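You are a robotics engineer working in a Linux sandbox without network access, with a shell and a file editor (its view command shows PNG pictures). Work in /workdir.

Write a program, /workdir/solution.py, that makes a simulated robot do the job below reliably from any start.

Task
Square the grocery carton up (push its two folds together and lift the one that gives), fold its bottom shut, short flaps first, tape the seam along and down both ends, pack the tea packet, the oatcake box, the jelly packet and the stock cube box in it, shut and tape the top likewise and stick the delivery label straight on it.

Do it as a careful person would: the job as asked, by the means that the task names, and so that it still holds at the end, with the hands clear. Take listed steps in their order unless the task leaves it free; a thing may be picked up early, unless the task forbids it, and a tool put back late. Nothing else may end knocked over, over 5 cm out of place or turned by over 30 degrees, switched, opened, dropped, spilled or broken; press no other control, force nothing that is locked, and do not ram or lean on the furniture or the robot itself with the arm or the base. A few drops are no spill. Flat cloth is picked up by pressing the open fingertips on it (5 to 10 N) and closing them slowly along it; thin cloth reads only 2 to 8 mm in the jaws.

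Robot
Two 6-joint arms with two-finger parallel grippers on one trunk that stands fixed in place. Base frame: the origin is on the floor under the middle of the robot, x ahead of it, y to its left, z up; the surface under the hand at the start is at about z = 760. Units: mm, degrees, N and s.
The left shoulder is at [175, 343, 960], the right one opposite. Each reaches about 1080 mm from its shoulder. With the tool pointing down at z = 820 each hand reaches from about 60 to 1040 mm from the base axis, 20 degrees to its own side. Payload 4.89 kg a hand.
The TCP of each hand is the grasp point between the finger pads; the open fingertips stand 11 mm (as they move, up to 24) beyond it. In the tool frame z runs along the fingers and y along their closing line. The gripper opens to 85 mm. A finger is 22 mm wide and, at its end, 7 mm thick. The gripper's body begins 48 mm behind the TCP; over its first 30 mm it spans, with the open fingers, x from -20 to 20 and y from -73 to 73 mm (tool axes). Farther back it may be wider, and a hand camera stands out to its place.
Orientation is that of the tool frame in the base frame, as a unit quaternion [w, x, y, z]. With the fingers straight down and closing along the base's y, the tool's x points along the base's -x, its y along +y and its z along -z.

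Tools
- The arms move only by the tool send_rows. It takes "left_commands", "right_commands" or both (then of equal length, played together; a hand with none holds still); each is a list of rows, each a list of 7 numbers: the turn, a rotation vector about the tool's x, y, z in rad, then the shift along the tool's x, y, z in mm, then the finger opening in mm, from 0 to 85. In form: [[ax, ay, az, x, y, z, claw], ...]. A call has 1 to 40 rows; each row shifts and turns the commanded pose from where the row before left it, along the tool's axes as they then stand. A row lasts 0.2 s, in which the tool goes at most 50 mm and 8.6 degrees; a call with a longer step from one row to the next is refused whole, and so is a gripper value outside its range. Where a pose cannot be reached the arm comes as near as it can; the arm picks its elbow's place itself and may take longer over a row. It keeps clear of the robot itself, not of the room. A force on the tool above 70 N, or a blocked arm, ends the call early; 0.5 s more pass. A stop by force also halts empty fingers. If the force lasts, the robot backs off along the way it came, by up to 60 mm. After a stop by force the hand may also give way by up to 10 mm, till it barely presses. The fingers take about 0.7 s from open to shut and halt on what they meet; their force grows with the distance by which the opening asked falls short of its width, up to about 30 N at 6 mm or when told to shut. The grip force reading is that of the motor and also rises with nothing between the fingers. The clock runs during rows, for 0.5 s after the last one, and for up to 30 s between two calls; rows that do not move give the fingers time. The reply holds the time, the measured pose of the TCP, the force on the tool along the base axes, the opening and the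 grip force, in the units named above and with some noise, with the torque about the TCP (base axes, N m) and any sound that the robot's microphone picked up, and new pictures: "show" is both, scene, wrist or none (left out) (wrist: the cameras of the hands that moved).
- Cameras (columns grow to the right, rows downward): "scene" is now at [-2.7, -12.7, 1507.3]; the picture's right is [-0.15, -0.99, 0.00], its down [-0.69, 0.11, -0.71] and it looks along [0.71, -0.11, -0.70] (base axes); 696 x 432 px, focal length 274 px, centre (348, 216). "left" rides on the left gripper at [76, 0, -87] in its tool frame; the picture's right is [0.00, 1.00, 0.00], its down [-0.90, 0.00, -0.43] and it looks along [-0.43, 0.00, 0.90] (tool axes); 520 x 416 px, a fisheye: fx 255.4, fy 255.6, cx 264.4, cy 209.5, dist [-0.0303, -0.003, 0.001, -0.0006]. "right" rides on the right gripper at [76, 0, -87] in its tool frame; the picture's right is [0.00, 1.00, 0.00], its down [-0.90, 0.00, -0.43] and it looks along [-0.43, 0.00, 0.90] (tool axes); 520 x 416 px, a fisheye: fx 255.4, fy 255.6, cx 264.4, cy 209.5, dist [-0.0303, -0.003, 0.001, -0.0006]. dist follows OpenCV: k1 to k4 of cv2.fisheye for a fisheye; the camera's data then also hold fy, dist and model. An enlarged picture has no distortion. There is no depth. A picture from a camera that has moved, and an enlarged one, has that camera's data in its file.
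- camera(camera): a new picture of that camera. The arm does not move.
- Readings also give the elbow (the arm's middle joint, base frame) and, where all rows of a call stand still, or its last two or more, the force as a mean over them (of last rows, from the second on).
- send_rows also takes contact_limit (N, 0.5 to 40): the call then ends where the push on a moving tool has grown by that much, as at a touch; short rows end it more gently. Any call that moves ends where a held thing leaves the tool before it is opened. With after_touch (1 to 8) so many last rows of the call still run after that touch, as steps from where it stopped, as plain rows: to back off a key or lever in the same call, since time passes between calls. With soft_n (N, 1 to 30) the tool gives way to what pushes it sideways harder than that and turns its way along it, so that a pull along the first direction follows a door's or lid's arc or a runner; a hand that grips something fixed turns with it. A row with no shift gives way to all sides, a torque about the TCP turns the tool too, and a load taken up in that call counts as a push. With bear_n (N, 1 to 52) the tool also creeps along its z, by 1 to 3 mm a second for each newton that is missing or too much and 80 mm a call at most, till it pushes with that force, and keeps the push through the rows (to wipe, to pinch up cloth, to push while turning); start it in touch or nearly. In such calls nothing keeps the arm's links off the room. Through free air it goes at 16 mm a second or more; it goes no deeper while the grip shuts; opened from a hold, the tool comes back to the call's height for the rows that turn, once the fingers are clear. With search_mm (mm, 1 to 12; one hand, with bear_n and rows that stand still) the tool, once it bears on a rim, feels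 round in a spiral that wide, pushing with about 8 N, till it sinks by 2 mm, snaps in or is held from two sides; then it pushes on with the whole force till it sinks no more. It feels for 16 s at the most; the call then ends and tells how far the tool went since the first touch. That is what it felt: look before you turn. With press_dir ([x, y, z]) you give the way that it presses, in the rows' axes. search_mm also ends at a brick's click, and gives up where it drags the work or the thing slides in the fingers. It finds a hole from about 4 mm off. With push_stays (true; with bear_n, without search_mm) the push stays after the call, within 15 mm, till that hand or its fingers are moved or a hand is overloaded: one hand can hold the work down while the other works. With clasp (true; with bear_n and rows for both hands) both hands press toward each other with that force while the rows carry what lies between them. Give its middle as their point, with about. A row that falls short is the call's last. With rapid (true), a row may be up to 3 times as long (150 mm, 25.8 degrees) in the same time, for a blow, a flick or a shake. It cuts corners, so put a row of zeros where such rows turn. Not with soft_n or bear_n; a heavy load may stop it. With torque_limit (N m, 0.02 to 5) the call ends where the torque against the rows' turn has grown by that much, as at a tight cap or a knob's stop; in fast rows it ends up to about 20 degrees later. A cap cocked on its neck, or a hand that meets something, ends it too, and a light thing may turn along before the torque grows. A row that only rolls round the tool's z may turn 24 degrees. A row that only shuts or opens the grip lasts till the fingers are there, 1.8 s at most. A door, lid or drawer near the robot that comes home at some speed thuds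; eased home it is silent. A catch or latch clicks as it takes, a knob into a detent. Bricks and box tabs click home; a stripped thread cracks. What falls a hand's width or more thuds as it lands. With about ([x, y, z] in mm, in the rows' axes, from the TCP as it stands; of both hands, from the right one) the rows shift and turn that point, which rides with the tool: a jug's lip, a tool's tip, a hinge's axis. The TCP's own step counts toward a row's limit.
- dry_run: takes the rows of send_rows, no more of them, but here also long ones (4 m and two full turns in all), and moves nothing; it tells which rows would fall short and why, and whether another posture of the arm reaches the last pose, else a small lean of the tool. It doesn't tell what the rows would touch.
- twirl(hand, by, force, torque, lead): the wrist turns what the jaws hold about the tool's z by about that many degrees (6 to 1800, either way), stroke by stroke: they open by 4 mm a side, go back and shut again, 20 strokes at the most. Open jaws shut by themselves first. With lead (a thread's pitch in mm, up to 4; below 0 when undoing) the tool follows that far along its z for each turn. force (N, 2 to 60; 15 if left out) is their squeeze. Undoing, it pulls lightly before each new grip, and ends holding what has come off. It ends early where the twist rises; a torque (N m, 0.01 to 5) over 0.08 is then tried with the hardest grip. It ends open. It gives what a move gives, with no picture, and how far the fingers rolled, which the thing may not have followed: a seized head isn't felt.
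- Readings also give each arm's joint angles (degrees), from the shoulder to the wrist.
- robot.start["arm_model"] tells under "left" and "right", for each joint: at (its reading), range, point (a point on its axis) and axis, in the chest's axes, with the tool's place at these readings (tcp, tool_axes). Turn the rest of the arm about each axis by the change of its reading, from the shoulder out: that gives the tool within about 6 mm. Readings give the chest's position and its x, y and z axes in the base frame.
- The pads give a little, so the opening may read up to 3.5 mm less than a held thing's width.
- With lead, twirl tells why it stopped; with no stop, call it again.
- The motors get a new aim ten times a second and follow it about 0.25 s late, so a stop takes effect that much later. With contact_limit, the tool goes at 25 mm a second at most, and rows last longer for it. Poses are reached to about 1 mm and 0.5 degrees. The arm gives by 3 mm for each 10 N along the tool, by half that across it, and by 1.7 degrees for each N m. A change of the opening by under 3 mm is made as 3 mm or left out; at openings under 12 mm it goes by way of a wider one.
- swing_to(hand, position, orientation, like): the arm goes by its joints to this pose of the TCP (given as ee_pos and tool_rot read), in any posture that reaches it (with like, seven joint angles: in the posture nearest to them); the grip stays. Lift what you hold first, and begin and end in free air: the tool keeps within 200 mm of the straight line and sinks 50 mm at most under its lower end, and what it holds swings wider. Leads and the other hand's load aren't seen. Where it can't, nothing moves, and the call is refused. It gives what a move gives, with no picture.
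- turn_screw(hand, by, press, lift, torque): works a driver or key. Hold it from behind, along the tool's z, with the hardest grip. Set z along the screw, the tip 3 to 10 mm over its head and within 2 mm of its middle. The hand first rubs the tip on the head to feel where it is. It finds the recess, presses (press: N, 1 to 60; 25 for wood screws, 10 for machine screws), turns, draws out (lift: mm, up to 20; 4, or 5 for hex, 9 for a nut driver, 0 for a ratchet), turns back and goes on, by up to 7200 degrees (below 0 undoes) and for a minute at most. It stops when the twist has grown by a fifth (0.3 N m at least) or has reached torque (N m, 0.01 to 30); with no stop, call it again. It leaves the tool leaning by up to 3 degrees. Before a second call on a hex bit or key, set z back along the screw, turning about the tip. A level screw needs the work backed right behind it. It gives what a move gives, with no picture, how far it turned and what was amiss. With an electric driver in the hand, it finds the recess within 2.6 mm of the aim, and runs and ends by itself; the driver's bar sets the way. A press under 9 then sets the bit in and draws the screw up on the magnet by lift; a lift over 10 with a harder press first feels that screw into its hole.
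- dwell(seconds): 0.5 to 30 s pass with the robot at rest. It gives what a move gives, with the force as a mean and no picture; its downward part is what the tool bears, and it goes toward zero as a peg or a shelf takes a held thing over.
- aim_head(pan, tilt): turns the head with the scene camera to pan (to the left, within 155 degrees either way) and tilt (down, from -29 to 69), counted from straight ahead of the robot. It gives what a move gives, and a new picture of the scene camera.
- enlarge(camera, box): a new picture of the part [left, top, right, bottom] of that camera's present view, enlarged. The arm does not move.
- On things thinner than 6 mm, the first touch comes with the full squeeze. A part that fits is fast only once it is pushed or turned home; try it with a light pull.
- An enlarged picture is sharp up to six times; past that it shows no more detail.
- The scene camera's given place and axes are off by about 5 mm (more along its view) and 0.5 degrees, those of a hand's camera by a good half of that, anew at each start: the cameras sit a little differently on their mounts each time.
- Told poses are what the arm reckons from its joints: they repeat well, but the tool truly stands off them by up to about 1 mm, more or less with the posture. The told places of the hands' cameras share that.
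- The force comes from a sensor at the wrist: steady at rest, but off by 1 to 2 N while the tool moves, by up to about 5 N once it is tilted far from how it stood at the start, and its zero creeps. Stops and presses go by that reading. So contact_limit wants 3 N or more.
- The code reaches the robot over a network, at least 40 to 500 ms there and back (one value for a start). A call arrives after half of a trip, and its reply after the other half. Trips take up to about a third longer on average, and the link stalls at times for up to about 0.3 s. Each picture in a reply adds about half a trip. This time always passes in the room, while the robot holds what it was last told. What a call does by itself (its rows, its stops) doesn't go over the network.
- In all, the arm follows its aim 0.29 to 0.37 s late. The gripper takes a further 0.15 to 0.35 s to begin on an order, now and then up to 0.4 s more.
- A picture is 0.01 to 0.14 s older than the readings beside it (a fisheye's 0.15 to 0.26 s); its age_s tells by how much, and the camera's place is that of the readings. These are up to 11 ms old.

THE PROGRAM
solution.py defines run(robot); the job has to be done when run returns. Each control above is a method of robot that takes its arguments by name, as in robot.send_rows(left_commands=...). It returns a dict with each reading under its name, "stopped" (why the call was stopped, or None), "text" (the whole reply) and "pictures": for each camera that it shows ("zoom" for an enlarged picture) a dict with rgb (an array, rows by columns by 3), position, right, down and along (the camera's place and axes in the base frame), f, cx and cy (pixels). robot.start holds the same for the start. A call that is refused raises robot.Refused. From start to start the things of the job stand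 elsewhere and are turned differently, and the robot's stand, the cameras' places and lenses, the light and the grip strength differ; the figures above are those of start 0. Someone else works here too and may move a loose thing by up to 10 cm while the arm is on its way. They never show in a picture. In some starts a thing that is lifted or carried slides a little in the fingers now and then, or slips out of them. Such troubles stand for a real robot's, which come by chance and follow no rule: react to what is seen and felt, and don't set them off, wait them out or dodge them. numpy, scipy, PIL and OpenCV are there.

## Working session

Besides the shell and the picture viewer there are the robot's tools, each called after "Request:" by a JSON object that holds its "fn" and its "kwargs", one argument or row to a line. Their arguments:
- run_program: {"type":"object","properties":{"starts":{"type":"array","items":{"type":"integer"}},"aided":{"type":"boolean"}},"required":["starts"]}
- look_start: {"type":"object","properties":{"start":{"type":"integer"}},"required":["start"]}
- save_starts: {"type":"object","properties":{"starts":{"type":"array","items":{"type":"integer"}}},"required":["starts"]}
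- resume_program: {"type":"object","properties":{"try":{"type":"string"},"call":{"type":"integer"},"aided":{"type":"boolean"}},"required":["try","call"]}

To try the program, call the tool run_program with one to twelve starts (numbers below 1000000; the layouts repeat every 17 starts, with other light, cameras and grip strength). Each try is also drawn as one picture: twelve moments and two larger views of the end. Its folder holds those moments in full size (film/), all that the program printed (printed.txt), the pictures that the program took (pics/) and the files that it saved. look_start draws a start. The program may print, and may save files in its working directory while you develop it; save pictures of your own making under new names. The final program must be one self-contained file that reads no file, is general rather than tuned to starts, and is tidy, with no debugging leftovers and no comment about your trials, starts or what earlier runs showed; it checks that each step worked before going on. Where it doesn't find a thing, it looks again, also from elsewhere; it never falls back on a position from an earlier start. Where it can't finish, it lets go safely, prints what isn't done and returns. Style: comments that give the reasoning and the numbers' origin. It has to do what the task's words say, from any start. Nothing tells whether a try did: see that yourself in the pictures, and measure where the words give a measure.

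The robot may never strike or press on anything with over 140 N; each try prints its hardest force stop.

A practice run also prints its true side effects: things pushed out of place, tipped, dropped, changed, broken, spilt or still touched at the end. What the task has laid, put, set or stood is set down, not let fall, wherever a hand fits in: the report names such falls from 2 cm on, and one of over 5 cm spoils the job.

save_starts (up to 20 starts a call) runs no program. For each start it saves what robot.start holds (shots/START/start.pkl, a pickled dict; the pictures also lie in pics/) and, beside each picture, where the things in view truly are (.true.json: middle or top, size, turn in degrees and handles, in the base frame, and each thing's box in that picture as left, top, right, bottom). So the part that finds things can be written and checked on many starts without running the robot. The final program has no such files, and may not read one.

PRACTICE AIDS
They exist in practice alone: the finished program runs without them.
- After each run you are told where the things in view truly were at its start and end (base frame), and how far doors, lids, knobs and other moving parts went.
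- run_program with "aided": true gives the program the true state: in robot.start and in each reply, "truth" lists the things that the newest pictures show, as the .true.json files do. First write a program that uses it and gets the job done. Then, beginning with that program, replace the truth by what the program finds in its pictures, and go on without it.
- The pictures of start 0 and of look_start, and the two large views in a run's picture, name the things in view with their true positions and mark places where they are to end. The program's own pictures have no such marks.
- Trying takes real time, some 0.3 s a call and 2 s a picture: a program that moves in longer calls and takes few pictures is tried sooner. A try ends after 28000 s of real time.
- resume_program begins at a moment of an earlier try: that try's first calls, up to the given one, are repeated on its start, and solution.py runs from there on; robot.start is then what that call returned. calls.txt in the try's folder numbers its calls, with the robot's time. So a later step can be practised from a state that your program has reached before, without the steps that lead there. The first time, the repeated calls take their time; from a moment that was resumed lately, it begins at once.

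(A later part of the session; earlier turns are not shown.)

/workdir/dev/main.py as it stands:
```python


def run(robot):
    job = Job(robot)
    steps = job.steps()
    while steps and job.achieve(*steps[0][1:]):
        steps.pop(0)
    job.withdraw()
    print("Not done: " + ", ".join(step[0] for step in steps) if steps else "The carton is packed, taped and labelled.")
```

```bash
cd /workdir; ls; ls dev; ls runs | tail -12; cat dev/rec.sh; cat dev/zm.py
```

```text
__pycache__
dev
notes
pics
runs
shots
solution.py
start0
all.sh
clear.py
cmp.py
core.py
dbg.py
ev.py
eyes.py
eyes0.py
fake.py
fk.py
geo.py
job.py
lay.py
log.sh
main.py
mk.sh
mont.py
old
orth.py
ortho.py
pk.py
pv.py
r0.py
rec.sh
res.sh
sight.py
sizes.py
sum.sh
t1.py
t10.py
t11.py
t12.py
t13.py
t14.py
t15.py
t16.py
t17.py
t18.py
t19.py
t2.py
t3.py
t4.py
t5.py
t6.py
t7.py
t8.py
t9.py
x1.py
x2.py
x3.py
x4.py
x5.py
x6.py
zm.py
050_start5011
050_start5013
050_start5014
050_start70006
050_start987654
052_start5004
053_start5004
054_start5004
055_start5004
056_start5004
057_start5004
058_start5004
grep "DROP\|^    *tcp\|^    *fell\|^    *end\|fit \|PRINT\|RECOV\|TROUB\|TOUCH\|Error" /workdir/runs/$1*/log.txt | sed 's/stopped in row//; s/ feeder.*//; s/\.0\b//g' | cut -c1-150
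import sys,glob
from PIL import Image
fs=sorted(glob.glob('/workdir/runs/%s*/pics/*zoom.png'%sys.argv[1]))
if len(sys.argv)>2: fs=eval('fs[%s]'%sys.argv[2])
c=6; ims=[Image.open(f).resize((300,252)) for f in fs]
m=Image.new('RGB',(300*c,252*-(-len(ims)//c)))
for i,im in enumerate(ims): m.paste(im,((i%c)*300,(i//c)*252))
m.save('/tmp/m.png'); print(len(fs))
```

```bash
cd /workdir; bash dev/rec.sh 058 2>&1 | tail -80; cat dev/x5.py dev/x6.py
```

```text
==== DROP 0
    fell gun [726, -369, 787] yaw 35 tilt 176 handle [[639, -408, 781]]
    fit gun_is_back (632.6, -387.1, 5 deg) [0] q 0.12 0.35 0.0s
    fit fallen gun (585.4, -430.1, 34.3 deg) [22, 9, 'plate up'] q 0.76 0.92 2.6s
    fit find (580.2, -433.6, 34 deg) [22, 3, 'plate up'] q 0.87 1.00 0.2s
412 t1204 watched:1704<touch:295 |r 601,-420,819 e1,0.5,49.2 F0.4,-0.8,0.7 w35  20 (right hand): TOUCH
PRINT Trouble: the tape gun's handle is not between the fingers
    fit gun_is_back (629, -387.5, 7.7 deg) [0] q 0.13 0.39 0.0s
    fit fallen gun (579.2, -424.7, 32.9 deg) [22, 9, 'plate up'] q 0.75 0.91 2.4s
    fit find (575.3, -429.5, 33.3 deg) [22, 3, 'plate up'] q 0.87 1.00 0.2s
429 t1258 watched:1704<touch:295 |r 594,-416,783 e-0.8,-0.1,13.1 F0.1,-0.3,0.6 w36  28 (right hand): TOUCH
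      tcp [ 661. -373.  982.] w22 f7 gun [754, -332, 875] yaw 34 tilt 139 handle [[686, -356, 936]]
      tcp [ 661. -373. 1066.] w22 f6 gun [711, -374, 914] yaw 23 tilt 109 handle [[672, -371, 1001]]
PRINT Trouble: the fallen gun slipped out of the fingers
    fit gun_is_back (629.2, -326.5, 22.2 deg) [0] q 0.15 0.06 0.0s
    fit fallen gun (577.8, -322.9, 17.8 deg) [22, 15, 'hub up'] q 0.44 0.81 2.7s
    fit find (453.9, -318.9, 18.8 deg) [22, -18, 'hub up'] q 0.36 0.97 0.2s
    fit find (424.8, -325, 18 deg) [22, 3, 'plate up'] q 0.84 1.00 0.2s
      tcp [ 525. -294.  970.] w22 f9 gun [634, -278, 877] yaw 18 tilt 138 handle [[562, -282, 939]]
      tcp [ 686. -314. 1139.] w22.8 f10 gun [684, -306, 975] yaw -12 tilt 83 handle [[676, -320, 1069]]
      tcp [ 851. -336. 1104.] w19.2 f0 gun [810, -264, 830] yaw -63 tilt 90 handle [[769, -185, 865]]
PRINT Trouble: the fallen gun slipped out of the fingers
    fit gun_is_back (675.9, -328.2, -3.5 deg) [0] q 0.13 0.09 0.0s
    fit fallen gun (754.2, -134.2, -63.5 deg) [40, -30, 'on edge'] q 0.84 1.00 2.5s
    fit find (749.4, -148.1, -62.1 deg) [40, -18, 'on edge'] q 0.70 1.00 0.2s
477 t1386 watched:1704<touch:295 |r 751,-150,906 e0.1,0.7,135.9 F-0.1,-1.2,1.1 w54  3 (right hand): TOUCH
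      tcp [ 788. -222. 1105.] w24 f0 gun [810, -264, 830] yaw -64 tilt 90 handle [[771, -184, 865]]
      tcp [ 853. -336. 1057.] w24 f0 gun [810, -264, 830] yaw -64 tilt 90 handle [[771, -184, 865]]
      tcp [ 632. -351.  835.] w24 f0 gun [810, -264, 830] yaw -64 tilt 90 handle [[771, -184, 865]]
487 t1412 watched:1704<touch:295 |r 632,-351,786 e1.2,0.7,19.6 F1.1,0,0.3 w24  20 (right hand): TOUCH
      tcp [ 632. -351.  786.] w24 f0 gun [810, -264, 830] yaw -64 tilt 90 handle [[771, -184, 865]]
    fit gun_is_back (700.4, -386.7, 22.5 deg) [0] q 0.15 0.15 0.0s
RECOVERED False
    end gun [810, -264, 830] yaw -64 tilt 90 handle [[771, -184, 865]]


def gun_state(g, c, what):
    r = c.enlarge(camera='scene', box=[330, 60, 560, 250]); t = truth(r).get('red tape gun') or {}
    log('   ', what, 'gun', t.get('centre'), 'yaw', t.get('yaw'), 'tilt', t.get('tilt'), 'handle', t.get('handles'), 'feeder', truth(r).get('label feeder', {}).get('centre'))
def prepare(robot, n):
    c = Counted(robot); s = pickle.load(open('/workdir/shots/5004/start.pkl', 'rb'))
    c.start = {**s, **robot.start}; c.n = n
    g = Dev(c); c.job = g; g.settle()
    g.spots['tape gun'] = Spot(670, -349, 4); g.gun_rest = (1, 1)
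    g.offset['right'] = np.zeros(3)
    return g, c
def recover(g, c):
    try: log('RECOVERED', g.achieve(g.gun_is_back, g.fetch_gun))
    except Exception:
        import traceback; log(traceback.format_exc(limit=-4))
    g.withdraw(); gun_state(g, c, 'end')
def run(robot):
    g, c = prepare(robot, 391); c.box = (310, 40, 560, 250); g.opening['right'] = 0.0
    g.gun_in_hand, g.hub_error = (-GUN_TO_TOOL.T @ GUN_GRIP, GUN_TO_TOOL.T), np.zeros(3)
    g.offset['right'] = vec(0, 0, 0)
    cc, top = Spot(712, -40, 30.4), RIM['top'] + BOARD / 2
    def gun(u, h, tilt):
        nose = cc.U * sin(tilt) - UP * cos(tilt)
        return g.gun_pose(cc.at(u, 0, h), np.column_stack([nose, np.cross(nose, cc.V), -cc.V]))
    wall, low, first = END + ROLLER, top - 47, -33
    def watched(g, poses, **o):
        Rig.send(g, poses, **o)
        if g.carries.get('right') == 'fallen gun': gun_state(g, c, '  tcp %s w%.1f f%.0f' % (g.pose('right')[0].round(), g.width('right'), g.now['right_grip_force']))
    Dev.send = watched
    g.move(right=[g.here("right", UP * 30)], step=6); g.move(right=[g.here("right", UP * 270)], step=25)
    for k, where in enumerate((0.0, 0.4, 1.0, 2.0)):
        log('==== DROP', where)
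        try:
            if k: g.take_gun()
            if where == 0: g.move(right=[g.here('right', -UP * 150)])
            elif where < 1:
                way = g.route('right', [gun(wall + 40, top + 90, first)]); g.move(right=way[:2] + way[1:2] * 2)
            else: g.travel(right=[gun(wall + 40, top + 90, first)] + [gun(wall + 25, low, first)] * (where > 1), step=30)
            g.carries = {}; g.grip(right=70); c.dwell(seconds=3); gun_state(g, c, 'fell'); g.withdraw(); recover(g, c)
        except Trouble as e: log('TROUBLE', e); g.withdraw(); recover(g, c)
        if g.gun_rest: return
```

```bash
cd /workdir/dev; wc -l core.py sizes.py sight.py eyes.py job.py main.py; cat job.py | sed -n 1,330p
```

```text
  332 core.py
   21 sizes.py
  320 sight.py
  146 eyes.py
  725 job.py
    9 main.py
 1553 total


# ---------------------------------------------------------------- the job

TRIES = 4  # for each step
# The gun's weight twists it in the fingers, so they take the handle as near to the roll as they fit, leaning away from
# it by 20 degrees, and 7 mm above its middle to stay off the table. The camera is on the side of the roll and sees it.
GUN_GRIP = vec(-188, 33, 7)
GUN_TO_TOOL = frame((sin(20), 0, -cos(20)), (1, 0, 0))
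# The open gripper (146 mm) fits into the carton only on its middle line. So the goods go on two stacks along that line,
# 80 and 54 mm high under a lid at 90, each 15 mm from its end wall.
STACK = {"tea packet": -48.0, "oatcake box": -48.0, "jelly packet": 62.0, "stock cube box": 62.0}
# The leaflet shows the label along one long flap, lapping over the tape: v of its middle, with 4 mm left to the edge.
LABEL_AT = -46.0
LABEL_PINCH = 13.0  # how much of the label the fingers take: the feeder's peel bar is 18 mm in


class Job(Eyes):
    """The steps of the task. Heights h count from the table; u and v are those of the carton unless said otherwise."""

    def __init__(self, robot):
        super().__init__(robot)
        self.work = self.near = None  # where the carton is folded and taped, and where it is turned over
        self.taken = {}  # for each hand: the pose and opening with which it took what it holds
        self.gun_in_hand = None  # the roller's place and the gun's axes in the tool frame
        self.gun_rest = None  # the same in the base frame, as it lay; None again once it is back there
        self.hub_error = None
        self.packed = []

    def steps(self):
        """Each step's name, the look that tells whether it is done, and the work."""
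        def becomes(before, after):
            return lambda: self.see_carton(before, after) == after

        def close(end):
            return [("fold the %s flaps" % end, becomes(end + " open", end + " ajar"), lambda: self.fold_flaps(end)),
                    ("tape the " + end, lambda: self.is_taped(end), lambda: self.tape(end))]

        gun_back = ("put the tape gun back", self.gun_is_back, self.fetch_gun)
        return [("find the things", lambda: self.work is not None, self.survey),
                ("open the carton", becomes("flat", "skewed"), self.open_tube),
                ("square the carton", becomes("skewed", "square"), self.overbend),
                ("stand the carton bottom up", becomes("square", "bottom open"), self.stand_bottom_up),
                *close("bottom"), gun_back,
                ("tip the carton on its side", becomes("bottom shut", "on its side"),
                 lambda: self.tip_over(MIDDLE["bottom"], FLANK, "on its side")),
                ("stand the carton upright", becomes("on its side", "top open"), lambda: self.tip_over(FLANK, MIDDLE["top"], "top open")),
                *[("pack the " + name, lambda name=name: self.is_packed(name), lambda name=name: self.pack(name)) for name in GOODS],
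                *close("top"),
                ("stick the label on", self.is_labelled, self.stick_label), gun_back]

    def achieve(self, done, work):
        """Look, work and look again until a step is done; False if it won't be."""
        for tries in range(TRIES + 1):
            try:
                if done():
                    return True
                if tries < TRIES:
                    work()
            except (Trouble, self.robot.Refused) as trouble:
                print("Trouble:", trouble)
                if not self.withdraw():
                    break
        return False

    def withdraw(self):
        """Set the carton down, put back what else the hands hold, and park them; False if they can't get clear."""
        for _ in range(TRIES):
            try:
                self.settle()
                if "carton" in self.carries.values():
                    self.carries = {}
                    self.together([[self.here(h, -UP * 60) for h in HANDS]], step=3, contact_limit=4)
                low = [h for h in HANDS if self.aim[h][0][2] < TABLE + CRUISE]
                self.grip(**{h: self.opening[h] if h in self.carries else np.clip(self.width(h) + 12, 30, 85) for h in HANDS})
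                for hand in low:
                    ahead = self.gun_in_hand[1][:, 0] if self.carries.get(hand) == "tape gun" else vec(0, 0, 1)
                    # Back out by more than a finger's length, along the fingers or the gun, as far as there is room.
                    with suppress(Trouble):
                        self.move(**{hand: [self.here(hand, -self.aim[hand][1] @ ahead * 55)]}, step=10)
                self.rest(*[h for h in HANDS if h not in self.carries])
                for hand in list(self.carries):
                    self.put_back(hand)
                self.rest(*HANDS)
                return True
            except (Trouble, self.robot.Refused) as trouble:
                print("Trouble:", trouble)
        return False

    def take(self, hand, name, opening):
        """Note what the hand has just gripped, and how to put it back."""
        self.carries[hand], self.taken[hand] = name, (*self.pose(hand), opening)

    def put_back(self, hand):
        """Set a thing down where it was taken, by feel over the last 22 mm, since it may have slid in the fingers."""
        place, R, opening = self.taken[hand]
        self.fly(hand, (place + UP * 200, R))
        if self.carries[hand] == "tape gun":
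            # The gun is long: if it has turned in the fingers, the hand has to lean so that it lands flat.
            self.measure_gun()
            place, R, _ = self.gun_pose(*self.gun_rest)
        self.travel(**{hand: [(place + UP * 22, R)]}, step=25)
        self.touch(hand, -UP * 30, 7)
        if self.carries.pop(hand) == "tape gun":
            self.gun_rest = None
        self.grip(**{hand: opening})
        self.move(**{hand: [self.here(hand, UP * 100)]})

    def survey(self):
        self.rest(*HANDS)
        self.scan("left", GOODS)
        self.calibrate(min(GOODS, key=lambda name: self.spots[name].x))
        self.scan("right", ("tape gun", "label"))
        self.calibrate("tape gun")
        # The search for the carton begins beside the tray.
        x, y = np.median([(self.spots[name].x, self.spots[name].y) for name in GOODS], axis=0)
        self.carton = Spot(x, y - 250, 0)
        # The work is done between the shoulders, on the part of the table that the flat carton frees: 60 mm short of the
        # tray's middle, which keeps the wrists off the leaflet behind, and within the 742 mm at which the right arm still
        # gets over the far flaps. Turned by 30 degrees, the carton can be held from beyond the gun's path without the
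        # arms crossing; it is turned over square to the robot, where both wrists have the same room.
        self.work = Spot(min(x - 60, 742), -40, 30)
        self.near = Spot(self.work.x - 25, self.work.y + 5, 0)

    # ------------------------------------------------------------ squaring

    def open_tube(self):
        """Push the flat carton's two folds together and lift the one that gives: the right one, which lies on top."""
        # The left hand needs 42 mm between the tray and the fold.
        row = np.median([self.carton.local(self.spots[name].at(0, 0, 0))[0] for name in GOODS])
        lack = row + TRAY_WIDTH / 2 + 42 + LENGTH / 2
        if lack > 2:
            self.slide_flat(lack)
            self.see_carton("flat")
        c = self.carton
        self.rest(*HANDS)

        # A finger's flat side would clamp both layers of a fold and lock it, so only an edge may push, at the height of
        # the crease. With the outer edge on the table, leans of 7 and 25 degrees put the inner one at 3 and 9 mm.
        def stop(u, h=0.0, lean=7.0):
            return c.tip((u - 2 * FINGER * cos(lean), -27, h), (sin(lean), 0, -cos(lean)), (-1, 0, 0), 30, (FINGER, 0))

        def push(u, h=0.0):
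            return c.tip((u, -27, h + 2 * FINGER * sin(25)), (-sin(25), 0, -cos(25)), (-1, 0, 0), 30, (FINGER, 0))

        left, right = -LENGTH / 2 - 6, LENGTH / 2 + WIDTH + 8
        self.travel(left=[stop(left, 200), stop(left, 30)], right=[push(right, 200), push(right, 30)])
        self.settle()
        self.move(left=[stop(left, 18)] * 2, right=[push(right, 18)] * 2)
        for hand in HANDS:
            went = self.touch(hand, -UP * 22, 3)
            # A finger that lands on the carton stops at least a board's thickness early.
            if went is None or went < 15.5:
                raise Trouble("a finger did not reach the table beside the carton's fold")
        if self.touch("right", -c.U * 30, 5) is None:
            raise Trouble("the fingers did not find the carton's folds")
        left_at, right_at = self.aim["left"][0] - stop(0)[0], self.aim["right"][0] - push(0)[0]

        def folds(angle):
            """The right fold on its arc, with the end walls at this angle."""
            # The left hand does the first 90 mm of the closing: that moves the carton clear of the tray for the overbend.
            shift = min(90.0, WIDTH * (1 - cos(angle)))
            # Nearly flat, the carton gives only to about 10 N, which is 9.5 mm of the two arms' give.
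            squeeze = np.interp(angle, [12, 30], [9.5, 2])
            # The left hand leans out of the way of the rising wall.
            lean = np.interp(angle, [20, 50, 95], [7, 12, 30])
            rise = WIDTH * (sin(angle) - sin(2)) + np.interp(angle, [2, 10], [0, 3])
            return (shifted(stop(shift, 0, lean), left_at),
                    shifted(push(shift - squeeze - WIDTH * (1 - cos(angle)), rise), right_at))

        self.together([folds(2)] * 3)
        for angles in (np.arange(3, 21), np.arange(24, 101, 4)):
            if self.together([folds(a) for a in angles], step=10, contact_limit=20):
                raise Trouble("the carton did not give")
        self.carton, self.state = c.moved(u=90 - 6), "skewed"
        # The tube springs most of the way back; the finger goes with it, so that it doesn't snap.
        arc = [self.here("right", WIDTH * (c.U * (cos(a) - cos(100)) + UP * (sin(a) - sin(100)))) for a in range(96, 47, -4)]
        self.move(right=arc, step=12)
        self.move(right=[self.here("right", c.U * 35 - UP * 10)], step=4)
        self.move(left=[self.here("left", -c.U * 10), self.here("left", -c.U * 20 + UP * 200)],
                  right=[self.here("right", c.U * 10), self.here("right", c.U * 10 + UP * 120)])

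    def slide_flat(self, by):
        """Slide the flat carton to the right under both hands' fingertips; 3 mm past the touch presses with about 7 N."""
        c = self.carton
        poses = [c.tip((u, 0, 30), -UP, (0, -1, 0), 60) for u in (-70, 230)]
        self.travel(left=[shifted(poses[0], UP * 150), poses[0]], right=[shifted(poses[1], UP * 150), poses[1]])
        for hand in HANDS:
            if self.touch(hand, -UP * 30, 4, 3) is None:
                raise Trouble("the flat carton is not under the fingers")
        press = -UP * 3
        way = [press] * 2 + [press + c.U * (by + 1)] * 3 + [c.U * by + UP * 10]
        self.together([[self.here(h, d) for h in HANDS] for d in way], step=6)
        self.together([[self.here(h, UP * 150) for h in HANDS]])
        self.carton = c.moved(u=by)

    def overbend(self):
        """Bend the tube on past square, to the 135 degrees that its creases allow, so that it springs back to about square."""
        c = self.carton
        self.rest(*HANDS)

        def pin(v, h):
            """The left hand holds the lowest flap down from the robot's side, laid back under the sweep of the upper one."""
            return c.tip((20, v, h), (0, sin(50), -cos(50)), (0, -1, 0), 50, (FINGER, 0))

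        def wall(angle, gap=0.0):
            """The right hand pushes the upper fold while that overhangs, and then the wall itself, 20 mm from the fold."""
            if angle < 90:
                u, h = WIDTH * cos(angle) + BOARD * sin(angle), WIDTH * sin(angle) - 20
            else:
                u, h = (WIDTH - 20) * cos(angle) + BOARD * sin(angle), (WIDTH - 20) * sin(angle) - BOARD * cos(angle)
            return c.tip((LENGTH / 2 + u + gap, 0, BOARD + h), -UP, (-1, 0, 0), 50, (FINGER, 0))

        edge, beside = -WALL / 2 - FLAP, wall(self.skew, 25)
        self.travel(left=[pin(edge - 65, 150), pin(edge - 30, 12)], right=[shifted(beside, UP * 150), beside])
        self.move(left=[pin(edge + 9, 12)] * 2)
        if self.touch("left", -UP * 15) is None:
            raise Trouble("the fingers did not find the flap to hold the carton by")
        self.move(left=[self.here("left", -UP * 5)] * 2)
        self.move(right=[wall(a) for a in np.linspace(self.skew, 126, 18)], step=12)
        # Slowly into the creases' stop; the last 5 degrees are the arm's own give.
        self.move(right=[wall(a) for a in (130, 134, 138, 140, 140, 140)], step=4)
        self.state = "square"
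        self.move(right=[wall(a) for a in np.linspace(130, 56, 16)], step=12)
        self.move(left=[self.here("left", UP * 25), self.here("left", UP * 40 - c.V * 80), self.here("left", UP * 250 - c.V * 80)],
                  right=[self.here("right", c.U * 20), self.here("right", c.U * 40 + UP * 80), self.here("right", c.U * 40 + UP * 160)])

    # ------------------------------------------------------------ turning it over

    def roll(self, hold, start, before, after):
        """Lift the held carton, turn its near side up on the way to its near place, and lower it till it stands.

        `before` and `after` are the heights of its middle, so its lowest edge keeps the same gap all the way: 22 mm,
        enough for the arms' lag and for the carton's sag, and little to fall should it slip.
        """
        def between(t, clear):
            spot = start.towards(self.near, t)
            return hold(spot.at(0, 0, before * cos(90 * t) + after * sin(90 * t) + clear), spot.axes @ turn((1, 0, 0), -90 * t))

        self.carries = dict.fromkeys(HANDS, "carton")
        self.together([between(0, 22)], step=6)
        self.together([between(t, 22) for t in np.linspace(0, 1, 19)[1:]] + [between(1, 10)] * 3, step=15)
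        if not self.together([between(1, -8)], step=2, contact_limit=4):
            raise Trouble("the carton did not come to stand on the table")
        self.carries, self.carton = {}, self.near

    def stand_bottom_up(self):
        """An open tube would fold between two hands, so each pinches one of the short bottom flaps, which point at the robot."""
        c, skew = self.carton, self.skew
        self.rest(*HANDS)

        def pinch(middle, axes, skew=90.0, back=0.0, opening=0.0):
            # The TCP is 15 mm in from the flap's edge. 22 mm above its middle and tilted by 11 degrees, the wrists clear the table.
            along, out = vec(cos(skew), 0, sin(skew)), vec(sin(skew), 0, -cos(skew))
            R = axes @ frame(vec(0, cos(11), 0) - along * sin(11), -along)
            grip = along * 22 - vec(0, WALL / 2 + FLAP - 14.5 + back, 0)
            return [(middle + axes @ (SIDE[h] * (vec(LENGTH / 2, 0, 0) + out * BOARD / 2) + grip), R, opening) for h in HANDS]

        middle = c.at(WIDTH / 2 * cos(skew), 0, BOARD + WIDTH / 2 * sin(skew))
        before = pinch(middle, c.axes, skew, 50, 44)
        above = [(p + UP * 150, turn(c.U, -35) @ R, o) for p, R, o in before]
        self.travel(left=[above[0], before[0]], right=[above[1], before[1]])
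        self.settle()
        if self.together([pinch(middle, c.axes, skew, 0, 44)], step=5, contact_limit=8):
            raise Trouble("a finger met the edge of a flap")
        self.grip(left=0, right=0)
        if not all(map(self.pinches_board, HANDS)):
            raise Trouble("a short flap is not between the fingers")
        # Off the table, the hands take out what is left of the skew.
        self.carries = dict.fromkeys(HANDS, "carton")
        self.together([pinch(middle + UP * 12, c.axes, skew), pinch(middle + UP * 22, c.axes)], step=5)
        self.roll(pinch, Spot(*middle[:2], c.heading), FLANK, MIDDLE["bottom"])
        self.state = "bottom open"
        self.grip(left=40, right=40)
        self.together([[self.here(h, UP * 55) for h in HANDS]])

    def pinches_board(self, hand):
        return BOARD - 2 < self.width(hand) < BOARD + 2.5

    def over_ends(self):
        """The hands' poses above the carton's ends, on the way to and from a clasp."""
        c = self.carton
        return [(c.at(SIDE[h] * (END + 70), -50, 290), c.axes @ frame((-SIDE[h] * 0.4, 0.4, -1), (SIDE[h], 0, 0)), 70) for h in HANDS]

    def clasp(self, height, slant):
        """Take the carton between both hands by its end walls. Gives the function from a pose of it to the hands' poses.

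        The fingers point `slant` degrees from straight down towards the far side. They lean in by 30 degrees, so that
        only their tips touch, and are 70 mm open, so that the carton can't swing between them.
        """
        c = self.carton
        self.rest(*HANDS)

        def hold(middle, axes, reach):
            poses = []
            for hand in HANDS:
                out = vec(SIDE[hand], 0, 0)
                R = axes @ frame(vec(0, sin(slant), -cos(slant)) * cos(30) - out * sin(30), out)
                poses.append((middle + axes @ out * reach - R @ vec(-FINGER, 0, tip_reach(70)), R, 70))
            return poses

        middle = c.at(0, 0, height)
        beside = hold(middle, c.axes, END + 15)
        self.travel(**{h: [above, shifted(pose, SIDE[h] * c.U * 30 + UP * 70), pose]
                       for h, above, pose in zip(HANDS, self.over_ends(), beside)})
        self.settle()
        if not self.together([hold(middle, c.axes, END - 8)], step=2, contact_limit=4):
            raise Trouble("the carton is not between the hands")
        closed = (self.aim["right"][0] - beside[1][0] - self.aim["left"][0] + beside[0][0]) @ c.U
        # Each hand had 15 mm to go; a look errs by less than 6.
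        if closed / 2 > -9:
            raise Trouble("a hand met the carton too early")
        # 3.5 mm past the touch is about 10 N a side: several times the carton's weight, and far from crushing it.
        reach = END + 15 + closed / 2 - 3.5
        self.together([hold(middle, c.axes, reach)] * 3, step=2)
        return lambda at, axes: hold(at, axes, reach)

    def unclasp(self):
        out = self.carton.U
        self.together([[self.here(h, SIDE[h] * out * 15) for h in HANDS]] * 2, step=5)
        self.together([[self.here(h, SIDE[h] * out * 25 + UP * 60) for h in HANDS], self.over_ends()])

    def slide_to(self, goal, height):
        """Slide the standing carton to a place, unless it is as near to it as the arms' reach has room for."""
        start = self.carton
        if start.apart(goal) > 12 or abs(start.heading - goal.heading) > 4:
            hold = self.clasp(height, 15)
            way = [start.towards(goal, t) for t in (*np.linspace(0, 1, 9)[1:], 1)]
            self.together([hold(spot.at(0, 0, height), spot.axes) for spot in way], step=12)
            self.carton = goal
```

```bash
cd /workdir; python3 dev/zm.py 058 '-18:'; ls runs/058_start5004 runs/058_start5004/film
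```

```text
11
runs/058_start5004:
calls.txt
film
film.png
log.txt
pic_397.pkl
pic_403.pkl
pic_406.pkl
pic_409.pkl
pic_420.pkl
pic_423.pkl
pic_426.pkl
pic_434.pkl
pic_436.pkl
pic_442.pkl
pic_445.pkl
pic_448.pkl
pic_451.pkl
pic_459.pkl
pic_461.pkl
pic_463.pkl
pic_468.pkl
pic_471.pkl
pic_475.pkl
pic_482.pkl
pic_484.pkl
pic_486.pkl
pic_488.pkl
pic_493.pkl
pic_497.pkl
pics
printed.txt
solution.py

runs/058_start5004/film:
00_1142s.png
01_1142s.png
02_1204s.png
03_1204s.png
04_1268s.png
05_1268s.png
06_1340s.png
07_1340s.png
08_1412s.png
09_1412s.png
10_1433s.png
11_1433s.png
```

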